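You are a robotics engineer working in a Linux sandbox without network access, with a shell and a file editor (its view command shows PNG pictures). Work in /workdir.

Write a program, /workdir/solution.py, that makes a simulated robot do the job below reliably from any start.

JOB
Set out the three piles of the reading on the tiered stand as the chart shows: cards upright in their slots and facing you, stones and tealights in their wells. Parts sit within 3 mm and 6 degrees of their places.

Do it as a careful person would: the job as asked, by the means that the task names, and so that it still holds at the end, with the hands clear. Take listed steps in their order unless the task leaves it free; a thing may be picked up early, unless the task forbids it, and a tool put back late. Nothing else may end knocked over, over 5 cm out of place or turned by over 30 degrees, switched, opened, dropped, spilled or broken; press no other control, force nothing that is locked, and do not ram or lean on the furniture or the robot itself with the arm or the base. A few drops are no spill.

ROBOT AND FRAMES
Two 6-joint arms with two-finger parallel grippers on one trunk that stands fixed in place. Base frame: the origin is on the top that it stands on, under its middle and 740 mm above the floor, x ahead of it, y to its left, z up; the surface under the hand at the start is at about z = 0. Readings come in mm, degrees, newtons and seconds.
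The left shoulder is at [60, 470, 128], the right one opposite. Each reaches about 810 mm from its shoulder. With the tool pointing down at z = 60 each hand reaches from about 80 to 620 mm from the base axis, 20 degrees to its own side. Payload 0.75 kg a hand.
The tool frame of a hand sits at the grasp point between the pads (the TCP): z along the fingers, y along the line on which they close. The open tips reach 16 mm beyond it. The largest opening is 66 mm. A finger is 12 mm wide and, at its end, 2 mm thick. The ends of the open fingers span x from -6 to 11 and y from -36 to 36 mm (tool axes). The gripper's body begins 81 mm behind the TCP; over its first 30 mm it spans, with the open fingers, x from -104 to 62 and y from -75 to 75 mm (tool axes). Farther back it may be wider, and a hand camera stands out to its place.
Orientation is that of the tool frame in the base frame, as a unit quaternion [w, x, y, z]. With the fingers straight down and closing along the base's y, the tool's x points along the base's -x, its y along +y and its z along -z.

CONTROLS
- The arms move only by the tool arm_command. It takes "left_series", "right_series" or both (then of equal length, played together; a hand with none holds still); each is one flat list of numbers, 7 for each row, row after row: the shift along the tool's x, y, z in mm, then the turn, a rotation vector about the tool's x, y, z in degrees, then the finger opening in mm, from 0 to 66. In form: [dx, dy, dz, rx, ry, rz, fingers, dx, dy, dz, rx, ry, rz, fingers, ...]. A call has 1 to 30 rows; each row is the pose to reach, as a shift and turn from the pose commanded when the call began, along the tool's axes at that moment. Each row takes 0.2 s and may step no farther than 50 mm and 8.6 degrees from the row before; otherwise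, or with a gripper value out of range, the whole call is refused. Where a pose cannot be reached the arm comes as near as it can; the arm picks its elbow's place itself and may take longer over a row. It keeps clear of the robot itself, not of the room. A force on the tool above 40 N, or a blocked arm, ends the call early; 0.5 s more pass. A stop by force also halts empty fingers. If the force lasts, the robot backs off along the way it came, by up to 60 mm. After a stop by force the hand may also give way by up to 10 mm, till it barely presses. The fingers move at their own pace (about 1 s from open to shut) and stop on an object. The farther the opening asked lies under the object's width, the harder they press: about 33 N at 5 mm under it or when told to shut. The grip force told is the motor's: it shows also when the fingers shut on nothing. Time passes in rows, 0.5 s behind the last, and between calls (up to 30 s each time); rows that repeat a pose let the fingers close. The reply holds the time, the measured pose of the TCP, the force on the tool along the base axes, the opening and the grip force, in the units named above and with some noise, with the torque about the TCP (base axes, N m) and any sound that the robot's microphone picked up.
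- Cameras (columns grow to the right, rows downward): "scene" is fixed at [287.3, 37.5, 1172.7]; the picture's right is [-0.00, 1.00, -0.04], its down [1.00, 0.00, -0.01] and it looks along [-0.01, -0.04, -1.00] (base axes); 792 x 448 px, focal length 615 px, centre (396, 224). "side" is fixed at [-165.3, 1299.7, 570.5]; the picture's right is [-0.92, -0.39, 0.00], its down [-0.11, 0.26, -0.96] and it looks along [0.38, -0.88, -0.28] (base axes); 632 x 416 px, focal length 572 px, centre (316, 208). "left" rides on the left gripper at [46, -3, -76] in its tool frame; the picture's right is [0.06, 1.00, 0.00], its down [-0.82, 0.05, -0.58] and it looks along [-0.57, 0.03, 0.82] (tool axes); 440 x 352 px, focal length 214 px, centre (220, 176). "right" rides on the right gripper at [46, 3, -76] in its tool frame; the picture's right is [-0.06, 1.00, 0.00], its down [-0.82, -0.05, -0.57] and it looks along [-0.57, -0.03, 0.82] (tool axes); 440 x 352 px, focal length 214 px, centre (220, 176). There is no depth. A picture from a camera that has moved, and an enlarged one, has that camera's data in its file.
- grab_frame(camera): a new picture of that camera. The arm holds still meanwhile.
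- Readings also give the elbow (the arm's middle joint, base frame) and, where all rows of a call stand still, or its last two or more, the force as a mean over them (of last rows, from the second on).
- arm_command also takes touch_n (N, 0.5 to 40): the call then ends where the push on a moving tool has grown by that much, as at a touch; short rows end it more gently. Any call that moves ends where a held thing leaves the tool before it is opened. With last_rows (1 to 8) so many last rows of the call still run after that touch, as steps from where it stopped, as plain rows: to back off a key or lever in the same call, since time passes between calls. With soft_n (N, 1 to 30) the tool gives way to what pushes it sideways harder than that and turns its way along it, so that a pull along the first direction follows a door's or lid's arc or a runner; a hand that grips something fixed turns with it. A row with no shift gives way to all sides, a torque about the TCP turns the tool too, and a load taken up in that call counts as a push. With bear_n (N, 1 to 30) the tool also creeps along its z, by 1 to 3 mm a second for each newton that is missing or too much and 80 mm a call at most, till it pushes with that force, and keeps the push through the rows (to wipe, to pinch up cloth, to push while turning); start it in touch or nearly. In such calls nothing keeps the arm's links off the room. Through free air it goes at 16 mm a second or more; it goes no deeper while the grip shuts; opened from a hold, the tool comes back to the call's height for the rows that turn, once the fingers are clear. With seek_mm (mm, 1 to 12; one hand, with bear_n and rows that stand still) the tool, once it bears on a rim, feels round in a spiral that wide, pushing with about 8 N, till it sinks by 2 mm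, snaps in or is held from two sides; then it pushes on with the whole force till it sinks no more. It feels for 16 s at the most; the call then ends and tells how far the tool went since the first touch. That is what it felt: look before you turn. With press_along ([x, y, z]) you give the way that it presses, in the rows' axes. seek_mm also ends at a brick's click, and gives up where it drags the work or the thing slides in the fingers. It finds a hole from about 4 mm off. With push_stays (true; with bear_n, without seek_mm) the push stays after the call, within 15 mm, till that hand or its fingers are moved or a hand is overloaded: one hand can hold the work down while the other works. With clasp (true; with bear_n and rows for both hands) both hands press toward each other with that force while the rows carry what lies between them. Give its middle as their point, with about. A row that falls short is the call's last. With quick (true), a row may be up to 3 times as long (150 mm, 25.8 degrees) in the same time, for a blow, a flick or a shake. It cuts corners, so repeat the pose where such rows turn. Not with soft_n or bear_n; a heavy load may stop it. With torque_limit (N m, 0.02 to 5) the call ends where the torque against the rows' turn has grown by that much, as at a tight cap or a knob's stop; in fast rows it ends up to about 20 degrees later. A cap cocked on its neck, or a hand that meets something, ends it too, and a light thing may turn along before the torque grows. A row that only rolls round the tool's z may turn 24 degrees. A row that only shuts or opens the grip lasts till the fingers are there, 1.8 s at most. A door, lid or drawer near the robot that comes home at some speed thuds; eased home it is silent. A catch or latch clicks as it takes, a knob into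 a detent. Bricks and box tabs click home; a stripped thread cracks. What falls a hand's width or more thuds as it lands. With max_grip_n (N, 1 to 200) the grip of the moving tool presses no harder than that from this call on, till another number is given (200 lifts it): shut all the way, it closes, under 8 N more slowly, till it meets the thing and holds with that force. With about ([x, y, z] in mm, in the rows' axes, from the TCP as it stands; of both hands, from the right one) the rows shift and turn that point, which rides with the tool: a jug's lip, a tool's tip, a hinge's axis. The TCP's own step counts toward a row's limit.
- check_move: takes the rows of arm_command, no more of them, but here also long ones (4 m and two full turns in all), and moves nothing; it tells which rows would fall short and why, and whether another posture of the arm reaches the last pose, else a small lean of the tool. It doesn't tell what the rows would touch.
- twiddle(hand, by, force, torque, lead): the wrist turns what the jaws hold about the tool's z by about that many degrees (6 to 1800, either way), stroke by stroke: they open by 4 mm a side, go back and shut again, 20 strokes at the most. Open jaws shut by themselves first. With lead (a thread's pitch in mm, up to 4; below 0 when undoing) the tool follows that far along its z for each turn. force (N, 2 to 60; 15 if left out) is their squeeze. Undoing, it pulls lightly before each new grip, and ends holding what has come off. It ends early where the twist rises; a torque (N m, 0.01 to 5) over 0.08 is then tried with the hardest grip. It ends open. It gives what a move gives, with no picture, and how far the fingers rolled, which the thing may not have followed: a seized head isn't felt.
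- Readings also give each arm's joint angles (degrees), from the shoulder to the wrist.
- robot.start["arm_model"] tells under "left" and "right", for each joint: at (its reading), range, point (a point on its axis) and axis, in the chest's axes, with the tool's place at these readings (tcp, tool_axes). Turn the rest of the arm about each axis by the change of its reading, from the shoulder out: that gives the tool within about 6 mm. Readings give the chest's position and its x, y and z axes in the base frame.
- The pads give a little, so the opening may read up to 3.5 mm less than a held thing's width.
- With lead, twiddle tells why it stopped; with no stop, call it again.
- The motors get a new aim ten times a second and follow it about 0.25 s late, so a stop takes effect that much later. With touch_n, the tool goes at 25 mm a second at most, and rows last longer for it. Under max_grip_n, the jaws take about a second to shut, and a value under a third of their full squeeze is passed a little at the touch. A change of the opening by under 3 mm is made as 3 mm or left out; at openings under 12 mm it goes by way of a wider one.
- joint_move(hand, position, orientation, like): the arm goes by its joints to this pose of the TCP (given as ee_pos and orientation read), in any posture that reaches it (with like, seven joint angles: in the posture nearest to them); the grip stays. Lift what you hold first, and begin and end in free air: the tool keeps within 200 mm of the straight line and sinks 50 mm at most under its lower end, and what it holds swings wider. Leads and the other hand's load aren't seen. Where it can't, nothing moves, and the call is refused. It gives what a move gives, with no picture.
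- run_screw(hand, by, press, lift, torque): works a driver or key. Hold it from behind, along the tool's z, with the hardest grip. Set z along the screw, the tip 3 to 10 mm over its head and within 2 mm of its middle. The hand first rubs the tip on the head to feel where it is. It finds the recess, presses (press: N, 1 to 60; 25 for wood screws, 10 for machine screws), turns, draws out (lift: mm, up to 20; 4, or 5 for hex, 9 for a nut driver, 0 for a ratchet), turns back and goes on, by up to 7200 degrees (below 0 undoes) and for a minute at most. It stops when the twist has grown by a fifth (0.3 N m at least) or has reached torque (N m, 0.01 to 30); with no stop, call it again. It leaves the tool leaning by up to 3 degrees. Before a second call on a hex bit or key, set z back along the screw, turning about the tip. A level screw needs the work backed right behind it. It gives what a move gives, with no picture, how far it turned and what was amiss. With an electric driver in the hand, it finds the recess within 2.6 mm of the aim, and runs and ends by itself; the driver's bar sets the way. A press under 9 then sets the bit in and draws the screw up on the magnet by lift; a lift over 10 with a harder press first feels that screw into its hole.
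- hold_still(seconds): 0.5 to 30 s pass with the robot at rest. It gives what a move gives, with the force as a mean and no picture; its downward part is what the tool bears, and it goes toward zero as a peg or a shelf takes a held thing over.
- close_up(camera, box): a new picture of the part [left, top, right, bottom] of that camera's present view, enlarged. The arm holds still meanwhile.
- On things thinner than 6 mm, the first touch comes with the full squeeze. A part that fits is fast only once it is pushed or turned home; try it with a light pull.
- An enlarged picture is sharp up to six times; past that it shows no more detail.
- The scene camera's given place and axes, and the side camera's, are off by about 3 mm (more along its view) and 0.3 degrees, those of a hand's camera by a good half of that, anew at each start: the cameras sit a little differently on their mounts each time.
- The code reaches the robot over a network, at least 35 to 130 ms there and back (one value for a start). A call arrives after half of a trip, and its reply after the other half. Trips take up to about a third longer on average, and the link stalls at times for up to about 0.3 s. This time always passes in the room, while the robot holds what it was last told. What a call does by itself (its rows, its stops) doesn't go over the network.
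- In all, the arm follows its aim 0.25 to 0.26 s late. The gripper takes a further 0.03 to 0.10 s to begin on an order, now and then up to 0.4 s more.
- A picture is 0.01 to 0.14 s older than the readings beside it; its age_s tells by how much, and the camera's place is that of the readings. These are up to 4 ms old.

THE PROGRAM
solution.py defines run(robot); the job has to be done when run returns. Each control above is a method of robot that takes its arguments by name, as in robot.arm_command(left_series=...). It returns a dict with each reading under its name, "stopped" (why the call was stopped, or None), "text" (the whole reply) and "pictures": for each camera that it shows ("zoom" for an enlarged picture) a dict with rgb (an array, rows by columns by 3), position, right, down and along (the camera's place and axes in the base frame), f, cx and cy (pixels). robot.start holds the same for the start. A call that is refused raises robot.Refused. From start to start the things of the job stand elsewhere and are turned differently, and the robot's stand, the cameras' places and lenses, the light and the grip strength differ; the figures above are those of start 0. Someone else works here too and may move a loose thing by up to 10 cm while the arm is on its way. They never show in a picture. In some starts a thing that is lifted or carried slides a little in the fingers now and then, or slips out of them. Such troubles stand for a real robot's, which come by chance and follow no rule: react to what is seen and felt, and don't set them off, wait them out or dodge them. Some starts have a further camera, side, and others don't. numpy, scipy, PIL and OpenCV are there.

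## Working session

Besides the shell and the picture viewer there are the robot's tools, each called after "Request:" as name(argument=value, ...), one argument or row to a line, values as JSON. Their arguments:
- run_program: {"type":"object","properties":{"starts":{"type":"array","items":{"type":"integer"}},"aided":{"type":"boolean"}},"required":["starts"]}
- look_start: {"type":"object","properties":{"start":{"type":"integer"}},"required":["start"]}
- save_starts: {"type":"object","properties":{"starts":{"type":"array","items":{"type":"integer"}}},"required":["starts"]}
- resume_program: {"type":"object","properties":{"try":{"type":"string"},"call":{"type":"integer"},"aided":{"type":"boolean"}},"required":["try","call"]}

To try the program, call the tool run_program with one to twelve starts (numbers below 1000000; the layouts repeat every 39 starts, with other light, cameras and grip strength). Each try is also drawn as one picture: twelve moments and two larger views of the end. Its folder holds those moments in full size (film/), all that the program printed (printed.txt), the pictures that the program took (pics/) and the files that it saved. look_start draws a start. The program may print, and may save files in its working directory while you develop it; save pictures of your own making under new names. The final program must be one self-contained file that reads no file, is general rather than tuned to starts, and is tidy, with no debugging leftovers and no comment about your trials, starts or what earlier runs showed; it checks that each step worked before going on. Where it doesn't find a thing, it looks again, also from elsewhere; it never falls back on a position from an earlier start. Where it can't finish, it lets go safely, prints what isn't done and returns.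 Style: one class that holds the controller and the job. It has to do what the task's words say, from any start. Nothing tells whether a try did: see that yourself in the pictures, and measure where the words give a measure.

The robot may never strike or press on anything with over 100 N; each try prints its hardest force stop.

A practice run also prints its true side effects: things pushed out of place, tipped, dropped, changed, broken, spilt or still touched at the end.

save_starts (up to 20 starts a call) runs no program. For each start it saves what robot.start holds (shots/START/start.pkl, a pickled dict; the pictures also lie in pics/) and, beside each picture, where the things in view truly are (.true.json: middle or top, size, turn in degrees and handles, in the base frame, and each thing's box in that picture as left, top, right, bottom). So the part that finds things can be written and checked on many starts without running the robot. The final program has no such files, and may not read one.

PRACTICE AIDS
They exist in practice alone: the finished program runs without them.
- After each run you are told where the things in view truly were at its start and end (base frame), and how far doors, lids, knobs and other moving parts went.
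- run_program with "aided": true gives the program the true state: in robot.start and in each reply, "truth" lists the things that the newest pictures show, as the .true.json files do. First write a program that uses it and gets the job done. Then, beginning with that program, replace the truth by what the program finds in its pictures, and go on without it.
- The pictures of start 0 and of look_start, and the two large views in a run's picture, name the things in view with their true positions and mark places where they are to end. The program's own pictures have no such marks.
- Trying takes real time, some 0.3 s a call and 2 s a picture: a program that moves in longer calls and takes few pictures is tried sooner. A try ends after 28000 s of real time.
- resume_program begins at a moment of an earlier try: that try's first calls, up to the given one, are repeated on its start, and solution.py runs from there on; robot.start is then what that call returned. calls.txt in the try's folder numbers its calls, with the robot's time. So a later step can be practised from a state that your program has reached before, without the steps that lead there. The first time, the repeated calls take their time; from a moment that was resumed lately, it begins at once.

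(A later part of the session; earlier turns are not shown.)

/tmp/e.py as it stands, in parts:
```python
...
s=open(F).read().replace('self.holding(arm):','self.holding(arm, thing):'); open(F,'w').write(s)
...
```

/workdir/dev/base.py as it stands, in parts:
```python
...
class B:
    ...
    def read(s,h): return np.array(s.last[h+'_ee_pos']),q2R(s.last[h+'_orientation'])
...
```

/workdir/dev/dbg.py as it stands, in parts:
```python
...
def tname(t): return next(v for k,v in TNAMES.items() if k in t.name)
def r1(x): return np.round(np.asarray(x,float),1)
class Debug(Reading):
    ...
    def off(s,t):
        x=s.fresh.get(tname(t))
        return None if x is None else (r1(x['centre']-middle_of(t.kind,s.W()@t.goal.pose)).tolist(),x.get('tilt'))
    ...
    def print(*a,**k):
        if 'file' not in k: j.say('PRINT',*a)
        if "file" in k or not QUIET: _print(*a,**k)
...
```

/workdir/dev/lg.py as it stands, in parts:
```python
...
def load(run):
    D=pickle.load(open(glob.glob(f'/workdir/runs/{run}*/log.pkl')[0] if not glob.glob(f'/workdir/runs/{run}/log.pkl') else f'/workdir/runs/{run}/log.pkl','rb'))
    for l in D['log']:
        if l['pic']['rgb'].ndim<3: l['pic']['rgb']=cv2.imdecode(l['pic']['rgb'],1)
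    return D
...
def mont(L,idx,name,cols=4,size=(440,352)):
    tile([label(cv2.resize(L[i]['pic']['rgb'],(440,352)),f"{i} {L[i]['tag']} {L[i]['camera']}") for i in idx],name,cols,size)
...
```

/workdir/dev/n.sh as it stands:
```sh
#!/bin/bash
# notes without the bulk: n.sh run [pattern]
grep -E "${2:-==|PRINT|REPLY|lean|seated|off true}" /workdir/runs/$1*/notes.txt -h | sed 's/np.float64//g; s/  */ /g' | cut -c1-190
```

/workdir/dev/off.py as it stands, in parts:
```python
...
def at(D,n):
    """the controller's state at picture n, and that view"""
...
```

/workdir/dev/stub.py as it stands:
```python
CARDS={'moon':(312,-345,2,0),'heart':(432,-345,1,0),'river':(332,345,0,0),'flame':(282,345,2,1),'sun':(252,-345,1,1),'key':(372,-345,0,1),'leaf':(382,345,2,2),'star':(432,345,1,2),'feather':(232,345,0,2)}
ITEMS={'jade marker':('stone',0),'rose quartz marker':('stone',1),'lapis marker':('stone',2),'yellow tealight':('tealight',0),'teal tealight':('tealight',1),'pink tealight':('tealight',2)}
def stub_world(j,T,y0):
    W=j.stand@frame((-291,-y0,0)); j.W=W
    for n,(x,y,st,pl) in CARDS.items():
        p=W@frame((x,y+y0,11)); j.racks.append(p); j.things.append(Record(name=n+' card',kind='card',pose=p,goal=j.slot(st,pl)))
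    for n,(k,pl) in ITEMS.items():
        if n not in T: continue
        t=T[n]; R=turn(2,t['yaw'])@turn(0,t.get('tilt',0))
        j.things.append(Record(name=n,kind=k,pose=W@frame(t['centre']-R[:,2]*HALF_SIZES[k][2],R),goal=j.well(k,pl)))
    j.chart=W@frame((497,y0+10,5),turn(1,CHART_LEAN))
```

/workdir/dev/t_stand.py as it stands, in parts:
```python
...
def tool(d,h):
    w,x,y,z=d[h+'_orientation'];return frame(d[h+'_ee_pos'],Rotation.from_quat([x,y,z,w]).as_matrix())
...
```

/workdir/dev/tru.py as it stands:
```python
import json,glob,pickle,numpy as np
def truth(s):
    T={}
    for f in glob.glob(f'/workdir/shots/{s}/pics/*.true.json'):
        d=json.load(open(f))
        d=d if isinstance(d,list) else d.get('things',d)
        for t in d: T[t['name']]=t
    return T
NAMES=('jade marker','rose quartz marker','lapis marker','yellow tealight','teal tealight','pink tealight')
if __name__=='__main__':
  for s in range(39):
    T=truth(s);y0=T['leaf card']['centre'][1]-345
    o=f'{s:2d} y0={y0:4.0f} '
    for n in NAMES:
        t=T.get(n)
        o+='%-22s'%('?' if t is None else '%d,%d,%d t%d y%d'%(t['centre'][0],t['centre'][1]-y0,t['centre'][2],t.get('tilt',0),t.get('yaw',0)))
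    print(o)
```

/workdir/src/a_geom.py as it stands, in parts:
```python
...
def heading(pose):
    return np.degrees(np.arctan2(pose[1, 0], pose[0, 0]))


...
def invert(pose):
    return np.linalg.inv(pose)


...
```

```bash
cd /workdir && grep -E "^\[(49[89]|5[0-6][0-9]) " runs/026_start13/notes.txt | sed 's/np.float64//g; s/  */ /g' | cut -c1-200 | head -40; echo; for s in 5 25; do echo "--- $s"; dev/n.sh 026_start$s/../026_start$s "== (pick|DROP|hand|grip|RES|NO|plan.*card)|PRINT [^d]|REPLY|now pad|scene [0-9]+ [0-9.]+ \[-?([1-9]|0\.[0-9]+, -?[1-9])" | cut -c1-150; done
```

```text
[499 t=905 p136] fit held leaf card scene 271 0.69 err [ 0.2 -0.3 -1. ] tilt 62.4/60
[499 t=905 p136] == grip changed by [-0. -3. 1. -0.3 0. -0. ]
[502 t=920 p137] fit card leaf card left 330 0.87 err [ 0.8 0.9 -0.2] tilt 2.1/2
[502 t=920 p137] gauged foot-goal [-0.6 1.8 46.8 -0.7 2. ] sq 32.5
[504 t=922 p138] fit card leaf card left 326 0.85 err [ 0.8 1.4 -0. ] tilt 1.7/2
[504 t=922 p138] gauged foot-goal [ 0.7 0.2 27. 0. 1.7] sq 33.1
[517 t=934 p139] fit card leaf card left 322 0.84 err [0.2 2. 0.1] tilt 2.2/2
[517 t=934 p139] gauged foot-goal [-0.4 -1.9 26.2 -0.6 2.2] sq 32.5
[528 t=944 p140] fit card leaf card left 316 0.83 err [ 0.1 1.5 -0.4] tilt 2.1/2
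[528 t=944 p140] gauged foot-goal [ 2.6 -0.9 25.7 -0.2 2. ] sq 33.3
[542 t=957 p141] fit card leaf card left 329 0.86 err [ 0.6 0.8 -0.3] tilt 1.9/2
[542 t=957 p141] gauged foot-goal [-1.5 -1.3 26.7 -0.7 1.7] sq 33.2
[556 t=970 p142] fit card leaf card left 319 0.83 err [ 0.2 1.8 -0.2] tilt 2.1/2
[556 t=970 p142] gauged foot-goal [-0.3 1.3 25.9 -0.2 2.1] sq 33.0
[565 t=979 p143] fit card leaf card left 328 0.86 err [ 0.2 1.3 -0.6] tilt 2.1/2
[565 t=979 p143] gauged foot-goal [ 0.8 -3.8 25.4 -0.8 1.9] sq 32.9

--- 5
[165 t=278 p57] PRINT the pink tealight of pile 3 has been moved
[262 t=433 p81] == plan leaf card left 7.2 ('stop', array([284.6, 19.4, 17. ]), array([-0., -0., 1.])) z [0.0, -0.0, -1.0] at [377.3 247.6 81.7] off [
[273 t=454 p83] == DROPPED at [387.8 106.2 322.1]
[293 t=504 p91] == pickup leaf card left 8.2 w 23.94 pad [ 37.5 131. ] z [0.24, -0.48, -0.84] at [430.1 56.5 50.3] tilt 47
[299 t=538 p94] == pickup leaf card left 8.3 w 23.94 pad [ 37.5 131. ] z [0.24, -0.48, -0.84] at [430.1 56.3 50.4] tilt 47
[307 t=572 p95] == grip changed by [ 0. 0.8 -5.6 -1.4 0. -0. ]
[334 t=609 p99] == plan leaf card right 0.1 goal z [0.01, 0.0, -1.0] at [325.9 -98.3 112.8] off [-44. 117.8 -25.2]
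[365 t=658 p105] == RESULT leaf card True
[365 t=658 p105] == plan star card left 7.3 ('stop', array([284.8, 19.5, 17. ]), array([-0., -0., 1.])) z [0.0, -0.0, -1.0] at [426.5 247.9 81.8] off 
[376 t=680 p107] == DROPPED at [345.8 52.8 272.9]
[396 t=733 p115] == pickup star card right 0.6 w 18.0 pad [ 17.2 128. ] z [0.71, 0.26, -0.66] at [402. 114.1 59.2] tilt 47
[402 t=763 p118] == pickup star card right 2.0 w 18.0 pad [-17.3 14. ] z [0.71, 0.27, -0.65] at [401.9 113.9 56.7] tilt 133
[411 t=797 p119] == grip changed by [ 0. 37. 115.7 180. -0. -0. ]
[435 t=834 p123] == RESULT star card True
[435 t=834 p123] == plan heart card right 0.5 goal z [0.0, 0.34, -0.94] at [ 429.2 -443.1 82.1] off [ 102.8 -462.8 -30.9]
[474 t=888 p129] == plan heart card left 0.3 goal z [0.01, -0.17, -0.98] at [326.7 25.4 111.8] off [ 0.2 5.7 -1.2]
[510 t=937 p135] == plan river card left 0.1 goal z [0.0, -0.0, -1.0] at [328.1 247.5 81.6] off [ 43.3 227.9 -6.4]
[542 t=985 p141] == plan sun card right 0.1 goal z [0.0, 0.0, -1.0] at [ 251. -444.3 81.8] off [ -76.2 -346.1 -31.2]
[543 t=990 p141] PRINT the right arm finds no free way
[546 t=1001 p142] == plan sun card right 0.0 goal z [0.0, 0.0, -1.0] at [ 251.2 -444. 81.6] off [ -76. -345.8 -31.4]
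[557 t=1019 p144] == DROPPED at [ 233.9 -234.8 330.1]
[579 t=1075 p152] == pickup sun card right 0.0 w 18.0 pad [ 0. 128.] z [-0.08, 0.27, -0.96] at [ 330.7 -369.6 77.3] tilt 16
[587 t=1117 p155] == pickup sun card right 0.0 w 18.0 pad [ 0. 128.] z [-0.08, 0.27, -0.96] at [ 330.8 -369.7 77.2] tilt 16
[595 t=1145 p156] == grip changed by [-0. 0.1 -1. 0.1 0. 0. ]
[621 t=1183 p160] == RESULT sun card True
[621 t=1183 p160] == plan key card right 0.1 goal z [0.0, 0.0, -1.0] at [ 370. -443.6 81.9] off [ 84.7 -345.2 -6.1]
[636 t=1214 p163] == DROPPED at [ 291.1 -259. 281.6]
[691 t=1606 p191] == pickup key card right 0.3 w 18.0 pad [34.5 52. ] z [-0.13, -0.27, -0.96] at [ 314.3 -395.2 73.8] tilt 90
[697 t=1636 p194] == pickup key card right 0.3 w 18.0 pad [34.5 52. ] z [-0.13, -0.27, -0.96] at [ 314.3 -395.1 73.6] tilt 90
[705 t=1663 p195] == grip changed by [-0. -1.9 2.2 -4.4 -0. -0. ]
[705 t=1663 p195] == hand_over from right pad [36.8 49.1]
[711 t=1685 p195] now pad [ -0.2 128.4]
[714 t=1695 p196] == grip changed by [-0. 1.2 2.1 0.7 -0. 0. ]
[872 t=1864 p209] PRINT the low card of pile 2 does not go in
[1040 t=2030 p223] PRINT the low card of pile 2 does not go in
[1212 t=2202 p236] PRINT the low card of pile 2 does not go in
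--- 25
[279 t=467 p82] == plan star card left 3.3 goal z [-0.01, -0.77, -0.64] at [431.5 300.5 82. ] off [103.4 463.9 -30.9]
[291 t=491 p84] == DROPPED at [387.2 10.9 326.2]
[311 t=539 p92] == pickup star card right 6.9 w 23.94 pad [37.5 71. ] z [-0.3, 0.89, -0.34] at [432.7 75. 51.2] tilt 132
[317 t=571 p95] == pickup star card right 6.8 w 23.94 pad [37.5 71. ] z [-0.31, 0.89, -0.33] at [432.4 77.4 50.3] tilt 132
[325 t=607 p96] == grip changed by [ -0. -74.7 -4.9 -179.9 0. 0. ]
[325 t=607 p96] == hand_over from right pad [-36.2 68.2]
[331 t=633 p96] now pad [ 18. 125.7]
[334 t=644 p97] == grip changed by [-0. -0. -1.5 -0.7 0. 0. ]
[436 t=755 p110] == RESULT star card True
[436 t=755 p110] == plan feather card left 2.5 goal z [0.0, -0.64, -0.77] at [232. 300.8 81.9] off [-54.2 464.2 -6.1]
[448 t=783 p112] == DROPPED at [ 290.4 -129.6 195.6]
[468 t=834 p120] == pickup feather card left 2.3 w 18.0 pad [ 34.5 109. ] z [-0.18, -0.85, -0.5] at [ 315.1 -147.2 98.9] tilt 20
[474 t=862 p123] == pickup feather card left 3.4 w 21.08 pad [ 36.1 110. ] z [0.05, -0.82, -0.57] at [ 313.2 -147.3 98.7] tilt 20
[481 t=889 p124] == grip changed by [-0. -4.6 3.7 -0. -0. -0. ]
[481 t=889 p124] == hand_over from left pad [ 41.9 105. ]
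[487 t=912 p124] now pad [-18.1 127.7]
[490 t=922 p125] == grip changed by [ 0. 4. 4.3 0.4 0. -0. ]
[516 t=959 p129] == plan feather card right 0.1 goal z [0.01, 0.0, -1.0] at [ 285.2 -161.4 87.2] off [-0.9 1.8 -0.8]
[549 t=1009 p135] == RESULT feather card True
[549 t=1009 p135] == plan moon card right 2.2 goal z [0.01, 0.65, -0.76] at [ 313.3 -388.5 81.7] off [ -56.8 -460.7 -56.4]
[562 t=1039 p137] == DROPPED at [ 329. -384.1 329.1]
[582 t=1090 p145] == pickup moon card right 3.8 w 23.94 pad [ 0. 131.] z [-0.05, 0.01, -1.0] at [ 347.2 -391. 83.9] tilt 30
[588 t=1114 p148] == pickup moon card right 3.8 w 23.94 pad [ 0. 131.] z [-0.05, 0.01, -1.0] at [ 347.7 -390.6 83.5] tilt 30
[595 t=1142 p148] PRINT the fingers have missed the top card of pile 1
[608 t=1200 p155] == pickup moon card right 0.0 w 18.0 pad [ 0. 128.] z [0.0, 0.01, -1.0] at [ 313.1 -391.2 94.4] tilt 0
[614 t=1227 p158] == pickup moon card right 0.0 w 18.0 pad [ 0. 128.] z [-0.0, 0.01, -1.0] at [ 312.7 -391.2 94.6] tilt 1
[621 t=1250 p159] == grip changed by [ -0. 1.8 -12.2 -2.9 0. -0. ]
[687 t=1328 p168] == plan moon card left 0.9 goal z [0.0, -0.5, -0.87] at [326.3 -45.1 111.8] off [ -43.9 -117.3 -26.3]
[697 t=1350 p170] scene 206 0.61 [-3.11, -0.13, -0.33]
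[721 t=1379 p174] == RESULT moon card True
[721 t=1379 p174] == plan flame card left 1.8 goal z [0.01, -0.5, -0.87] at [282. 300.7 82. ] off [-85.1 346.7 -56. ]
[730 t=1398 p176] scene 287 0.7 [-3.21, -1.6, -0.37]
[732 t=1402 p176] == DROPPED at [256.3 127.3 302. ]
[752 t=1455 p184] == pickup flame card left 10.5 w 26.36 pad [-38.7 9.8] z [-0.44, -0.48, -0.76] at [225.3 211.8 21.8] tilt 91
[758 t=1483 p187] == pickup flame card left 10.6 w 26.36 pad [ 38.7 132.2] z [-0.44, -0.48, -0.76] at [225.6 211.7 21.9] tilt 89
[766 t=1514 p188] == grip changed by [-0. -5. -1.4 3.1 -0. -0. ]
[766 t=1514 p188] == hand_over from left pad [ 44.4 131.5]
[772 t=1539 p188] now pad [ -1. 127.1]
[775 t=1550 p189] == grip changed by [0. 3.2 2.5 0.2 0. 0. ]
[801 t=1585 p193] == plan flame card right 0.4 goal z [0.01, 0.34, -0.94] at [366.8 -46.8 137.9] off [-0.1 0.7 -0.1]
[810 t=1605 p195] scene 269 0.71 [-3.18, -1.71, -0.36]
[833 t=1630 p199] == plan flame card right 0.5 goal z [0.01, 0.34, -0.94] at [366.8 -46.4 137.9] off [-0.1 1.2 -0.1]
[843 t=1650 p201] scene 262 0.69 [-3.2, -1.67, -0.36]
[870 t=1679 p205] == RESULT flame card True
[870 t=1679 p205] == plan sun card right 0.2 goal z [0.01, 0.18, -0.98] at [ 253.2 -388.7 81.8] off [ -71.8 -341.4 -31.2]
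[879 t=1698 p207] scene 258 0.68 [-3.23, -1.66, -0.38]
[906 t=1732 p211] == plan key card right 0.0 goal z [0.0, 0.0, -1.0] at [ 373.2 -388.4 81.9] off [ 90.3 -341.4 -6.1]
```

```bash
cd /workdir && grep -E "seated" runs/026_start13/notes.txt | sed 's/np.float64//g; s/  */ /g' | tail -2 | cut -c1-900; grep -E "^\[(71[0-9]|7[2-6][0-9]) " runs/026_start5/notes.txt | sed 's/np.float64//g; s/  */ /g' | cut -c1-200 | head -14; cat > dev/t39.py <<'EOF'
exec(open('/workdir/dev/off.py').read())
for run,ns in (('026_start13',(137,138,139,145,150,160,170,180,199)),('026_start5',(197,198,199,205,210,220,230))):
    D=load(run)
    for n in ns:
        j,v=at(D,n)
        a=next(a for a in j.arms if a.held)
        t=v.truth.get(tname(a.held)); p=a.tool@invert(a.grip)
        st=v.truth.get('tiered stand')
        print(n,a.name,r1(a.q),'z',a.tool[:3,2],'yaw',round(heading(p),1),t and (t['centre'],t['yaw'],t.get('tilt')),st and (st['centre'],st['yaw']))
    mont(D['log'],ns[:6],'m%s.png'%run[-1],3)
EOF
python3 dev/t39.py
```

```text
[1184 t=1560 p205] seated 17.0/2.4 15.9/4.9 15.7/8.5 16.0/0.2 16.1/4.0 15.9/7.6 20.0/1.2 15.9/0.6 15.7/4.0 15.3/7.3 17.0/-0.6 15.6/1.5 15.3/5.0 15.4/8.8 16.2/-0.1 15.8/3.1 15.5/6.5 15.0/9.8 17.2/0.1 15.8/2.3 15.7/5.9 15.4/9.2 15.9/-0.1 16.1/3.8 15.4/6.8 15.2/10.3 16.1/-1.4 15.9/2.1 15.5/5.3 14.6/8.2 16.7/3.0 16.8/6.7 15.5/9.2 17.6/2.6 16.1/4.7 16.0/8.2 18.4/0.1 16.2/1.6 16.0/5.0 15.2/7.7 15.7/-0.8 15.2/2.5 14.5/5.5 14.2/8.9 19.2/3.5 15.7/3.5 15.5/7.0 15.2/10.4 18.6/2.8 15.8/3.5 15.5/6.8 15.2/10.3 16.8/-1.4 16.2/1.7 15.7/4.9 15.6/8.3 18.3/0.5 15.9/1.7 15.7/5.1 15.3/8.5 19.0/1.2 16.1/1.8 15.8/5.2 15.6/8.7 17.4/0.6 15.8/2.6 15.5/6.0 15.3/9.4 17.2/-1.6 15.5/0.2 15.3/3.7 15.1/7.2 17.2/1.6 16.0/3.9 15.7/7.4 15.8/-0.6 15.5/2.8 15.4/6.3 15.1/9.7 16.6/2.1 15.8/4.9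 15.5/8.3 16.2/-0.9 16.0/2.5 15.8/6.0 15.4/9.4 15.4/-0.8 15.0/2.4 14.5/5.6 13.7/8.7 16.5/0.4 15.6/3.0 15.5/6.5 15.1/9.9 15.7/3.0 15.6/6
[1240 t=1634 p214] seated 18.9/-0.7 15.2/-0.9 14.2/1.6 13.5/4.4 13.2/7.6 21.1/2.9 16.5/1.8 12.2/1.0 8.0/0.3 6.9/2.7 2.0/1.2 0.6/3.3 0.7/6.8 [-1.3 1.6 0.7 0.8 2.2] pad 3.6
[711 t=1685 p195] now pad [ -0.2 128.4]
[714 t=1695 p196] fit held key card scene 276 0.76 err [ 0.1 -0. -0.7] tilt 98.2/98
[714 t=1695 p196] == grip changed by [-0. 1.2 2.1 0.7 -0. 0. ]
[717 t=1708 p197] fit card key card right 166 0.47 err [ 2.1 2.7 -1.5] tilt 1.6/2
[717 t=1708 p197] gauged foot-goal [ 0.6 0.6 40.9 0.3 2. ] sq 32.7
[719 t=1710 p198] fit card key card right 170 0.48 err [ 2.5 2.6 -1.9] tilt 1.6/2
[719 t=1710 p198] gauged foot-goal [ 1.6 1.7 22. 0.6 1.9] sq 33.2
[732 t=1722 p199] fit card key card right 172 0.49 err [ 2.9 3.3 -2.8] tilt 3.2/3
[732 t=1722 p199] gauged foot-goal [ 1.1 1.4 23.8 0.1 1.8] sq 32.8
[746 t=1736 p200] fit card key card right 169 0.48 err [ 2. 3.5 -2.3] tilt 4.3/4
[746 t=1736 p200] gauged foot-goal [ 2.2 1.4 23.2 0.1 2.1] sq 33.4
[762 t=1752 p201] fit card key card right 164 0.47 err [ 2. 3.2 -1.8] tilt 4.7/4
[762 t=1752 p201] gauged foot-goal [-3.7 1.4 22.2 0.5 2.1] sq 32.7
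137 right [ 50.1  37.2  30.8   1.9 113.1 -39. ] z [-0.04  0.   -1.  ] yaw -0.2 ([373.0, -115.0, 185.0], -90.0, 2) ([285.0, 4.0, 46.0], -89.0)
138 right [ 49.6  32.9  42.5   2.2 105.3 -39.8] z [-0.03  0.02 -1.  ] yaw 0.0 ([374.0, -118.0, 165.0], -90.0, 2) ([285.0, 4.0, 46.0], -89.0)
139 right [ 49.4  32.9  42.7   2.4 105.3 -39.8] z [-0.04  0.01 -1.  ] yaw -0.1 ([374.0, -120.0, 164.0], -90.0, 2) ([285.0, 4.0, 46.0], -89.0)
145 right [ 48.5  28.3  50.5   4.6  99.1 -40.6] z [-0.04  0.08 -1.  ] yaw -0.0 ([372.0, -122.0, 165.0], -90.0, 2) ([285.0, 4.0, 46.0], -89.0)
150 right [ 48.   26.   54.6   6.7  94.8 -41. ] z [-0.03  0.14 -0.99] yaw 0.0 ([371.0, -119.0, 164.0], -90.0, 2) ([285.0, 4.0, 46.0], -89.0)
160 right [ 45.3  21.8  62.1  11.1  87.4 -44.1] z [-0.03  0.24 -0.97] yaw -0.1 ([377.0, -123.0, 164.0], -90.0, 2) ([285.0, 4.0, 46.0], -89.0)
170 right [ 43.8  18.3  69.   16.6  79.4 -46.7] z [-0.03  0.36 -0.93] yaw -0.2 ([374.0, -117.0, 163.0], -90.0, 2) ([285.0, 4.0, 46.0], -89.0)
180 right [ 43.8   7.1  93.7  28.5  59.3 -55.9] z [-0.02  0.55 -0.84] yaw -0.2 ([334.0, -119.0, 138.0], -90.0, 2) ([285.0, 4.0, 46.0], -89.0)
199 right [ 39.8   3.  105.8  49.5  49.4 -75.5] z [-0.02  0.74 -0.68] yaw -0.2 ([329.0, -119.0, 137.0], -90.0, 1) ([285.0, 4.0, 46.0], -89.0)
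197 left [-63.9  33.4  53.7 -16.7  64.6  28.6] z [-0.03 -0.54 -0.84] yaw 0.3 ([290.0, -101.0, 130.0], -90.0, 2) ([314.0, -98.0, 46.0], -87.0)
198 left [-63.9  33.5  57.  -16.8  61.5  29.3] z [-0.02 -0.53 -0.85] yaw 0.6 ([291.0, -100.0, 111.0], -90.0, 2) ([314.0, -98.0, 46.0], -87.0)
199 left [-63.9  32.9  57.9 -17.1  60.9  29.7] z [-0.02 -0.54 -0.84] yaw 0.5 ([290.0, -98.0, 114.0], -90.0, 3) ([314.0, -98.0, 46.0], -87.0)
205 left [-64.2  33.4  57.1 -17.5  61.3  29.6] z [-0.03 -0.54 -0.84] yaw 0.2 ([286.0, -100.0, 113.0], -90.0, 5) ([314.0, -98.0, 46.0], -87.0)
210 left [-63.8  33.3  53.8 -16.7  64.7  28.6] z [-0.03 -0.54 -0.84] yaw 0.4 ([290.0, -97.0, 131.0], -90.0, 5) ([314.0, -98.0, 46.0], -87.0)
220 left [-63.1  30.2  65.  -22.5  52.2  33.4] z [-0.02 -0.62 -0.78] yaw 0.3 ([290.0, -104.0, 113.0], -89.0, 2) ([314.0, -99.0, 46.0], -87.0)
230 left [-63.2  30.   65.1 -22.2  52.4  33.3] z [-0.02 -0.62 -0.78] yaw 0.2 ([289.0, -101.0, 113.0], -89.0, 4) ([314.0, -99.0, 46.0], -87.0)
```

View /workdir/view/m5.png

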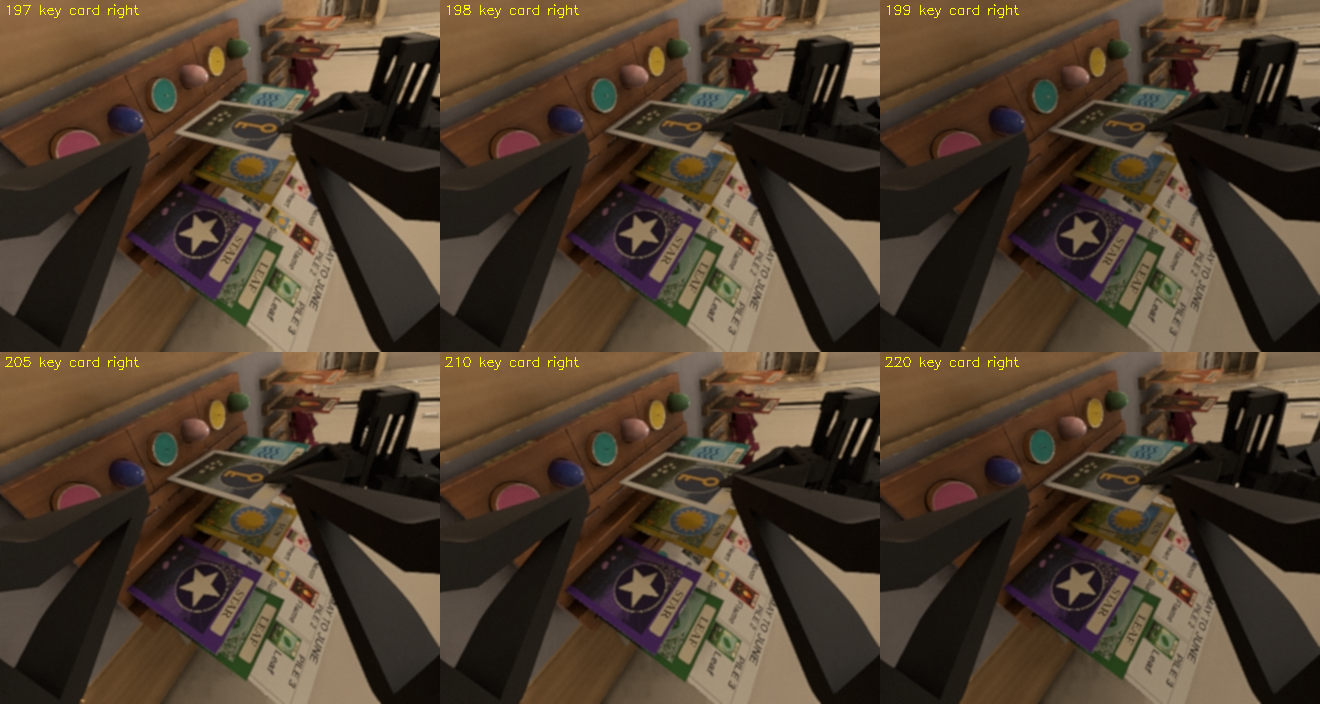

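```bash
cd /workdir && for s in 1 8; do echo "--- $s"; dev/n.sh 026_start$s/../026_start$s "== (pick|DROP|hand|RES|NO|plan.*card|DONE.*card)|PRINT [^d]|REPLY|now pad|LOST|scene [0-9]+ [0-9.]+ \[-?([1-9]|0\.[0-9]+, -?[1-9])" | grep -v "start" | cut -c1-160 | tail -42; done 2>&1 | head -100
```

```text
--- 1
[1296 t=1794 p233] PRINT the left arm was stopped in row 13 (left hand): the force on the tool passed its limit at 48 N (the readings are from after the stop); 
[1302 t=1820 p235] REPLY stopped in row 13 (left hand): the force on the tool passed its limit at 49 N (the readings are from after the stop); the commanded pos
[1302 t=1820 p235] PRINT the left arm was stopped in row 13 (left hand): the force on the tool passed its limit at 49 N (the readings are from after the stop); 
[1308 t=1843 p237] REPLY stopped in row 12 (left hand): the force on the tool passed its limit at 52 N (the readings are from after the stop); the commanded pos
[1308 t=1843 p237] PRINT the left arm was stopped in row 12 (left hand): the force on the tool passed its limit at 52 N (the readings are from after the stop); 
[1308 t=1843 p237] == RESULT star card False
[1308 t=1843 p237] == plan heart card right 2.2 goal z [0.0, 0.64, -0.77] at [ 434.2 -339.7 81.9] off [ 107.6 -467.6 -31.1]
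[1315 t=1854 p239] PRINT the middle card of pile 1 is not where it was
[277 t=440 p84] == plan moon card right 3.2 goal z [0.0, 0.77, -0.64] at [ 312.9 -343.9 82. ] off [ -60.6 -462.8 -56. ]
[289 t=464 p86] == DROPPED at [372.8 60. 265.9]
[291 t=465 p86] LOST moon card tool [372.4 59.9 265.9]
[309 t=514 p94] == pickup moon card left 4.9 w 23.94 pad [-37.5 91. ] z [0.2, -0.77, -0.61] at [470.8 -12.2 24.1] tilt 66
[315 t=544 p97] == pickup moon card left 12.1 w 26.36 pad [-38.7 111.8] z [0.35, -0.8, -0.49] at [465.5 -13.7 36.9] tilt 69
[323 t=577 p98] == hand_over from left pad [46.5 28.7]
[329 t=602 p98] now pad [-18.5 125.4]
[354 t=643 p103] == plan moon card left 0.2 goal z [0.03, -0.0, -1.0] at [370.5 119.3 137.6] off [-3. 0.3 -0.4]
[393 t=695 p109] == plan moon card left 0.5 goal z [0.06, -0.0, -1.0] at [369.3 118.2 138.4] off [-4.1 -0.8 0.4]
[427 t=738 p115] == DONE moon card [-0.2 -0.7 0.2] 0.4 true ([0.2, 0.0, 0.0], 0)
[427 t=738 p115] == RESULT moon card True
[427 t=738 p115] == plan leaf card left 3.0 goal z [-0.0, -0.77, -0.64] at [384.3 345.5 82. ] off [ 11.9 462.4 -56. ]
[438 t=764 p117] == DROPPED at [ 379.3 -110.1 243.1]
[439 t=765 p117] LOST leaf card tool [ 379.1 -109.9 243. ]
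[458 t=815 p125] == NO PLAN leaf card [ 109.6 56.3 -130. ] 94.9 true ([109.4, 56.0, -130.0], 95)
[458 t=815 p125] == RESULT leaf card False
[458 t=815 p125] == plan star card left 2.0 goal z [-0.0, -0.64, -0.77] at [434.2 345.5 82. ] off [103.8 462.3 -31. ]
[489 t=868 p131] == DONE star card [ 0.4 -0.3 0. ] 0.4 true ([-0.6, -0.0, -0.0], 0)
[489 t=868 p131] == plan feather card left 1.4 goal z [0.0, -0.5, -0.87] at [234.6 345.9 81.9] off [-53.9 462.5 -6.1]
[527 t=920 p137] == DONE feather card [ 0.7 -2. -0.1] 0.3 true ([-0.6, -1.1, -0.0], 0)
[527 t=920 p137] == plan sun card right 0.5 goal z [0.0, 0.34, -0.94] at [ 253.1 -343.8 81.8] off [ -77.8 -345.1 -31.2]
[541 t=947 p139] == DROPPED at [ 324.4 -260.2 522.2]
[543 t=949 p139] LOST sun card tool [ 324.4 -260.2 522.4]
[563 t=1005 p147] == pickup sun card right 39.5 w 26.36 pad [19.4 9.8] z [0.78, -0.03, -0.62] at [ 316.5 -245.4 20.7] tilt 91
[569 t=1034 p150] == pickup sun card right 39.7 w 26.36 pad [19.4 9.8] z [0.78, -0.03, -0.62] at [ 316.3 -245.9 20.6] tilt 91
[600 t=1097 p155] == plan sun card left 0.5 goal z [0.01, -0.34, -0.94] at [288.2 2.4 88.2] off [-42.6 1.2 -24.7]
[630 t=1145 p161] == DONE sun card [-0.1 0.8 -0.1] 0.3 true ([-0.7, 1.0, 0.0], 0)
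[630 t=1145 p161] == RESULT sun card True
[630 t=1145 p161] == plan river card left 0.0 goal z [0.0, -0.0, -1.0] at [334.3 345.7 82. ] off [ 44.9 226.2 -6. ]
[642 t=1167 p163] == DROPPED at [309.4 264.1 234.7]
[643 t=1168 p163] LOST river card tool [309.4 264.1 234.8]
[648 t=1175 p164] == plan river card left 0.1 goal z [0.01, -0.0, -1.0] at [332.5 347.4 81.7] off [ 43.1 228.1 -6.2]
[693 t=1227 p171] == DONE river card [-0.7 -0.8 -0.3] 0.2 true ([-0.7, -0.0, 0.0], 0)
[693 t=1227 p171] == RESULT river card True
--- 8
[276 t=458 p82] == plan leaf card left 3.2 goal z [0.0, -0.77, -0.64] at [366.5 352.5 81.9] off [ 9.9 463. -56. ]
[287 t=484 p84] == DROPPED at [361.1 -91.2 241.9]
[288 t=484 p84] LOST leaf card tool [360.9 -91.1 241.7]
[307 t=534 p92] == pickup leaf card right 8.2 w 26.36 pad [-38.7 71. ] z [-0.41, 0.79, -0.46] at [425.3 -78.5 47.7] tilt 129
[313 t=566 p95] == pickup leaf card right 8.2 w 26.36 pad [-38.7 71. ] z [-0.41, 0.79, -0.46] at [425.3 -78.2 47.7] tilt 129
[320 t=592 p96] == hand_over from right pad [-37.6 70.7]
[326 t=618 p96] now pad [ 18.3 126.1]
[353 t=663 p101] == DONE leaf card [-0.5 -1.2 0. ] 0.0 true ([-1.0, -1.0, 0.1], 0)
[353 t=663 p101] == RESULT leaf card True
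[353 t=663 p101] == plan heart card right 2.2 goal z [-0.0, 0.64, -0.77] at [ 416.2 -338.1 81.8] off [ 102.1 -463.4 -31.3]
[458 t=783 p113] == DONE heart card [ 0.2 -1.5 -0.2] 0.3 true ([-1.0, -0.8, -0.0], 0)
[458 t=783 p113] == plan star card left 2.2 goal z [-0.0, -0.64, -0.77] at [415.9 352.4 82.1] off [101.5 463.3 -30.9]
[470 t=813 p115] == DROPPED at [320. -92.3 220.7]
[471 t=814 p115] LOST star card tool [319.5 -91.3 220.5]
[490 t=866 p123] == pickup star card right 2.7 w 21.08 pad [-18. 129.6] z [0.93, 0.23, -0.28] at [249. -71.9 61.2] tilt 88
[496 t=899 p126] == pickup star card right 2.6 w 21.08 pad [18. 12.4] z [0.93, 0.23, -0.28] at [248.7 -71.7 61.4] tilt 92
[547 t=994 p133] == DONE star card [-0.3 0.7 -0.2] 0.4 true ([0.1, 0.8, 0.1], 0)
[547 t=994 p133] == RESULT star card True
[547 t=994 p133] == plan feather card left 1.6 goal z [0.01, -0.5, -0.87] at [217.3 352.3 81.7] off [-55.2 463. -6.2]
[586 t=1048 p139] == plan feather card right 0.1 goal z [0.01, 0.0, -1.0] at [ 270.6 -112.9 86.9] off [-2.1 -2.6 -1. ]
[622 t=1102 p145] == DONE feather card [-0.3 1.1 -0.4] 0.4 true ([-0.0, 0.2, 0.1], 0)
[622 t=1102 p145] == plan flame card left 1.0 goal z [0.01, -0.5, -0.87] at [267.2 352.3 81.8] off [-89.1 345.1 -56.2]
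[633 t=1124 p147] == DROPPED at [267.7 357.6 321.9]
[634 t=1124 p147] LOST flame card tool [268.2 358.3 321.5]
[653 t=1176 p155] == pickup flame card left 2.8 w 21.08 pad [ 36.1 110. ] z [0.02, -0.82, -0.57] at [302.9 350.7 91.3] tilt 23
[659 t=1202 p158] == pickup flame card left 2.8 w 21.08 pad [ 36.1 110. ] z [0.02, -0.82, -0.57] at [302.9 350.6 91.8] tilt 23
[666 t=1231 p159] == hand_over from left pad [ 40.3 106. ]
[672 t=1257 p159] now pad [ -0.1 128.3]
[833 t=1435 p179] == DONE flame card [-0.3 0.9 -0.2] 0.1 true ([-0.9, 1.2, 0.0], 0)
[833 t=1435 p179] == RESULT flame card True
[833 t=1435 p179] == plan key card right 0.1 goal z [0.0, 0.17, -0.98] at [ 356.4 -337.5 81.7] off [ 84.2 -344.6 -6.3]
[845 t=1460 p181] == DROPPED at [261.1 -14. 385.8]
[847 t=1461 p181] LOST key card tool [260.8 -14.5 385.3]
[864 t=1517 p189] == pickup key card left 34.1 w 23.94 pad [ 37.5 131. ] z [-0.08, -0.43, -0.9] at [313.5 15.7 88.5] tilt 36
[870 t=1548 p192] == pickup key card left 34.2 w 23.94 pad [ 37.5 131. ] z [-0.08, -0.43, -0.9] at [313.5 15.3 88.8] tilt 36
[875 t=1569 p192] REPLY stopped in row 10 (left hand): the held thing left the tool; the commanded pose is now the measured one [] [43.7, 22.4, 0.0, 73.1, 20.5,
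[876 t=1570 p192] LOST key card tool [371.5 73.4 176.5]
[879 t=1574 p192] PRINT the left arm was stopped in row 10 (left hand): the held thing left the tool; the commanded pose is now the measured one
[885 t=1599 p195] == pickup key card left 34.6 w 23.94 pad [ 37.5 131. ] z [-0.08, -0.43, -0.9] at [313.2 15.7 88.7] tilt 37
[891 t=1628 p198] == pickup key card left 34.5 w 23.94 pad [ 37.5 131. ] z [-0.08, -0.43, -0.9] at [313.3 15.7 89.1] tilt 36
[934 t=1704 p204] == DONE key card [ 1. -0.7 0. ] 0.5 true ([0.2, 0.3, 0.0], 0)
[934 t=1704 p204] == RESULT key card True
```

```bash
cd /workdir && cat > dev/n.sh <<'EOF'
#!/bin/bash
# notes without the bulk: n.sh run [pattern]
grep -E "${2:-==|PRINT|REPLY|lean|seated|off true}" /workdir/runs/$1/notes.txt -h | sed 's/np.float64//g; s/  */ /g' | cut -c1-190
EOF
dev/n.sh 026_start1 "== (pick|DROP|hand|RES|NO|plan.*card|DONE.*card)|PRINT [^d]|REPLY|now pad|LOST|fit lead|scene [0-9]+ [0-9.]+ \[-?([1-9]|0\.[0-9]+, -?[1-9])" | cut -c1-160 | tail -62; python3 dev/lg.py 026_start8 "154,157,158,159,160,161" 3
```

```text
[253 t=424 p75] == plan leaf card left 3.3 goal z [0.0, -0.77, -0.64] at [381.2 350.2 82. ] off [ 9.8 461.7 -56. ]
[265 t=447 p77] == DROPPED at [369.8 309. 317.7]
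[266 t=448 p77] LOST leaf card tool [370.4 309.8 317. ]
[280 t=469 p82] fit lead leaf card scene 200 0.73 err [ 2.8 1.1 -4.6] tilt 152.0/28
[285 t=493 p85] == pickup leaf card left 1.5 w 21.08 pad [-0. 12.4] z [0.24, 0.01, -0.97] at [356.6 344.7 91.3] tilt 152
[291 t=522 p88] == pickup leaf card left 1.7 w 21.08 pad [ 0. 129.6] z [0.24, 0.01, -0.97] at [356.2 344.6 91.1] tilt 28
[304 t=580 p91] LOST leaf card tool [ 163.1 -104.5 105.7]
[306 t=583 p91] PRINT the top card of pile 3 is not to be seen in the hand
[316 t=628 p96] fit lead leaf card right 195 0.49 err [-7.4 -4. -5.2] tilt 81.1/83
[322 t=669 p99] == pickup leaf card right 12.7 w 26.36 pad [-38.7 30.2] z [-0.64, 0.06, -0.77] at [ 132.4 -137.8 16.8] tilt 82
[328 t=694 p102] == pickup leaf card right 12.5 w 26.36 pad [-38.7 30.2] z [-0.64, 0.06, -0.76] at [ 132.9 -137.9 17.1] tilt 83
[336 t=721 p103] == hand_over from right pad [-43.4 35.9]
[342 t=746 p103] now pad [ 18.1 124.5]
[389 t=813 p111] == DONE leaf card [-0.6 0.1 -0.1] 0.3 true ([-234.9, 4.5, -121.0], 84)
[389 t=813 p111] == RESULT leaf card True
[389 t=813 p111] == plan star card left 2.2 goal z [0.0, -0.64, -0.77] at [431.1 350.1 82. ] off [101.6 461.6 -31. ]
[466 t=901 p120] == plan star card right 0.2 goal z [0.03, 0.0, -1.0] at [ 327.6 -111.6 112.8] off [-2. -0.2 -0.2]
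[499 t=951 p126] == DONE star card [ 0.6 -0.3 0.3] 0.6 true ([0.0, -0.5, 0.1], 0)
[499 t=951 p126] == plan heart card right 2.3 goal z [-0.0, 0.64, -0.76] at [ 432.1 -338.3 82. ] off [ 102.8 -461.8 -31. ]
[511 t=976 p128] == DROPPED at [461.2 10.5 340.7]
[513 t=978 p128] LOST heart card tool [460.8 10.5 340.4]
[526 t=1001 p133] fit lead heart card scene 283 0.91 err [0.6 0.3 2. ] tilt 108.0/73
[532 t=1028 p136] == pickup heart card left 4.4 w 23.94 pad [-18.8 11. ] z [0.12, -0.75, -0.64] at [448.7 111.9 45.7] tilt 108
[540 t=1064 p139] == pickup heart card left 4.4 w 23.94 pad [-18.8 11. ] z [0.13, -0.75, -0.64] at [448.8 112. 45.7] tilt 108
[576 t=1144 p144] == DONE heart card [-0.4 -1.6 -0.3] 0.4 true ([0.0, -1.4, -0.0], 0)
[576 t=1144 p144] == RESULT heart card True
[576 t=1144 p144] == plan feather card left 1.6 goal z [-0.0, -0.5, -0.86] at [232.1 350. 81.9] off [-55.3 461.6 -6. ]
[588 t=1173 p146] == DROPPED at [295.6 -60.6 225. ]
[589 t=1174 p146] LOST feather card tool [295.9 -60.1 224.5]
[603 t=1195 p151] fit lead feather card scene 337 0.86 err [ 1.3 -0.9 -4.1] tilt 63.7/62
[608 t=1220 p154] == pickup feather card right 54.8 w 28.560000000000002 pad [-39.8 50.2] z [0.51, 0.65, -0.57] at [306.9 11.5 60.7] tilt 63
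[614 t=1249 p157] == pickup feather card right 52.3 w 28.560000000000002 pad [-39.8 50.2] z [0.51, 0.64, -0.57] at [306.7 11.7 61.1] tilt 63
[625 t=1296 p158] == hand_over from right pad [-42.4 51.8]
[631 t=1322 p158] now pad [ 18.3 126.5]
[658 t=1367 p163] == plan feather card right 0.2 goal z [0.02, 0.0, -1.0] at [ 285.9 -113.5 87.6] off [-1.6 -2. -0.4]
[690 t=1418 p169] == DONE feather card [0.4 0.4 0.5] 0.7 true ([-0.0, 1.5, 0.1], 0)
[690 t=1418 p169] == RESULT feather card True
[690 t=1418 p169] == plan flame card left 1.0 goal z [0.0, -0.5, -0.87] at [282. 350.4 82. ] off [-89.4 344.9 -56. ]
[702 t=1444 p171] == DROPPED at [378.6 9.2 246.5]
[703 t=1445 p171] LOST flame card tool [379. 8.8 244.6]
[717 t=1469 p176] fit lead flame card scene 360 0.91 err [1.2 0.2 0.2] tilt 117.0/117
[722 t=1496 p179] == pickup flame card right 11.5 w 26.36 pad [-38.7 111.8] z [0.09, 0.55, -0.83] at [457.1 38.4 41.2] tilt 117
[729 t=1533 p182] == pickup flame card right 11.5 w 26.36 pad [-38.7 111.8] z [0.09, 0.55, -0.83] at [457.4 39.1 40.9] tilt 117
[736 t=1563 p183] == hand_over from right pad [-39.6 114.8]
[743 t=1595 p183] now pad [ 18.2 127.1]
[770 t=1639 p188] == plan flame card left 1.1 goal z [0.02, -0.5, -0.87] at [369.5 5.3 137.7] off [-1.9 -1.3 -0.3]
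[809 t=1690 p194] == DONE flame card [ 0.4 -1.7 -0.2] 0.5 true ([0.0, -1.5, -0.0], 0)
[809 t=1690 p194] == RESULT flame card True
[809 t=1690 p194] == plan river card left 0.0 goal z [-0.0, -0.0, -1.0] at [331.3 350.4 82.1] off [ 44.1 225.9 -6. ]
[814 t=1699 p196] PRINT the low card of pile 1 is not where it was
[826 t=1724 p202] fit lead river card right 188 0.45 err [-233.2 3.7 -119.1] tilt 83.0/0
[843 t=1889 p211] fit lead river card scene 206 0.49 err [-233.1 4.5 -120.2] tilt 84.0/0
[846 t=1889 p214] fit lead river card scene 207 0.5 err [-233.1 4.3 -120.6] tilt 83.8/0
[849 t=1889 p217] fit lead river card scene 174 0.51 err [ 28.1 625.7 229.3] tilt 135.6/0
[858 t=1977 p222] fit lead river card scene 202 0.48 err [-233.1 4.5 -120.2] tilt 83.9/0
[876 t=2196 p230] PRINT the low card of pile 1 is not to be seen
```

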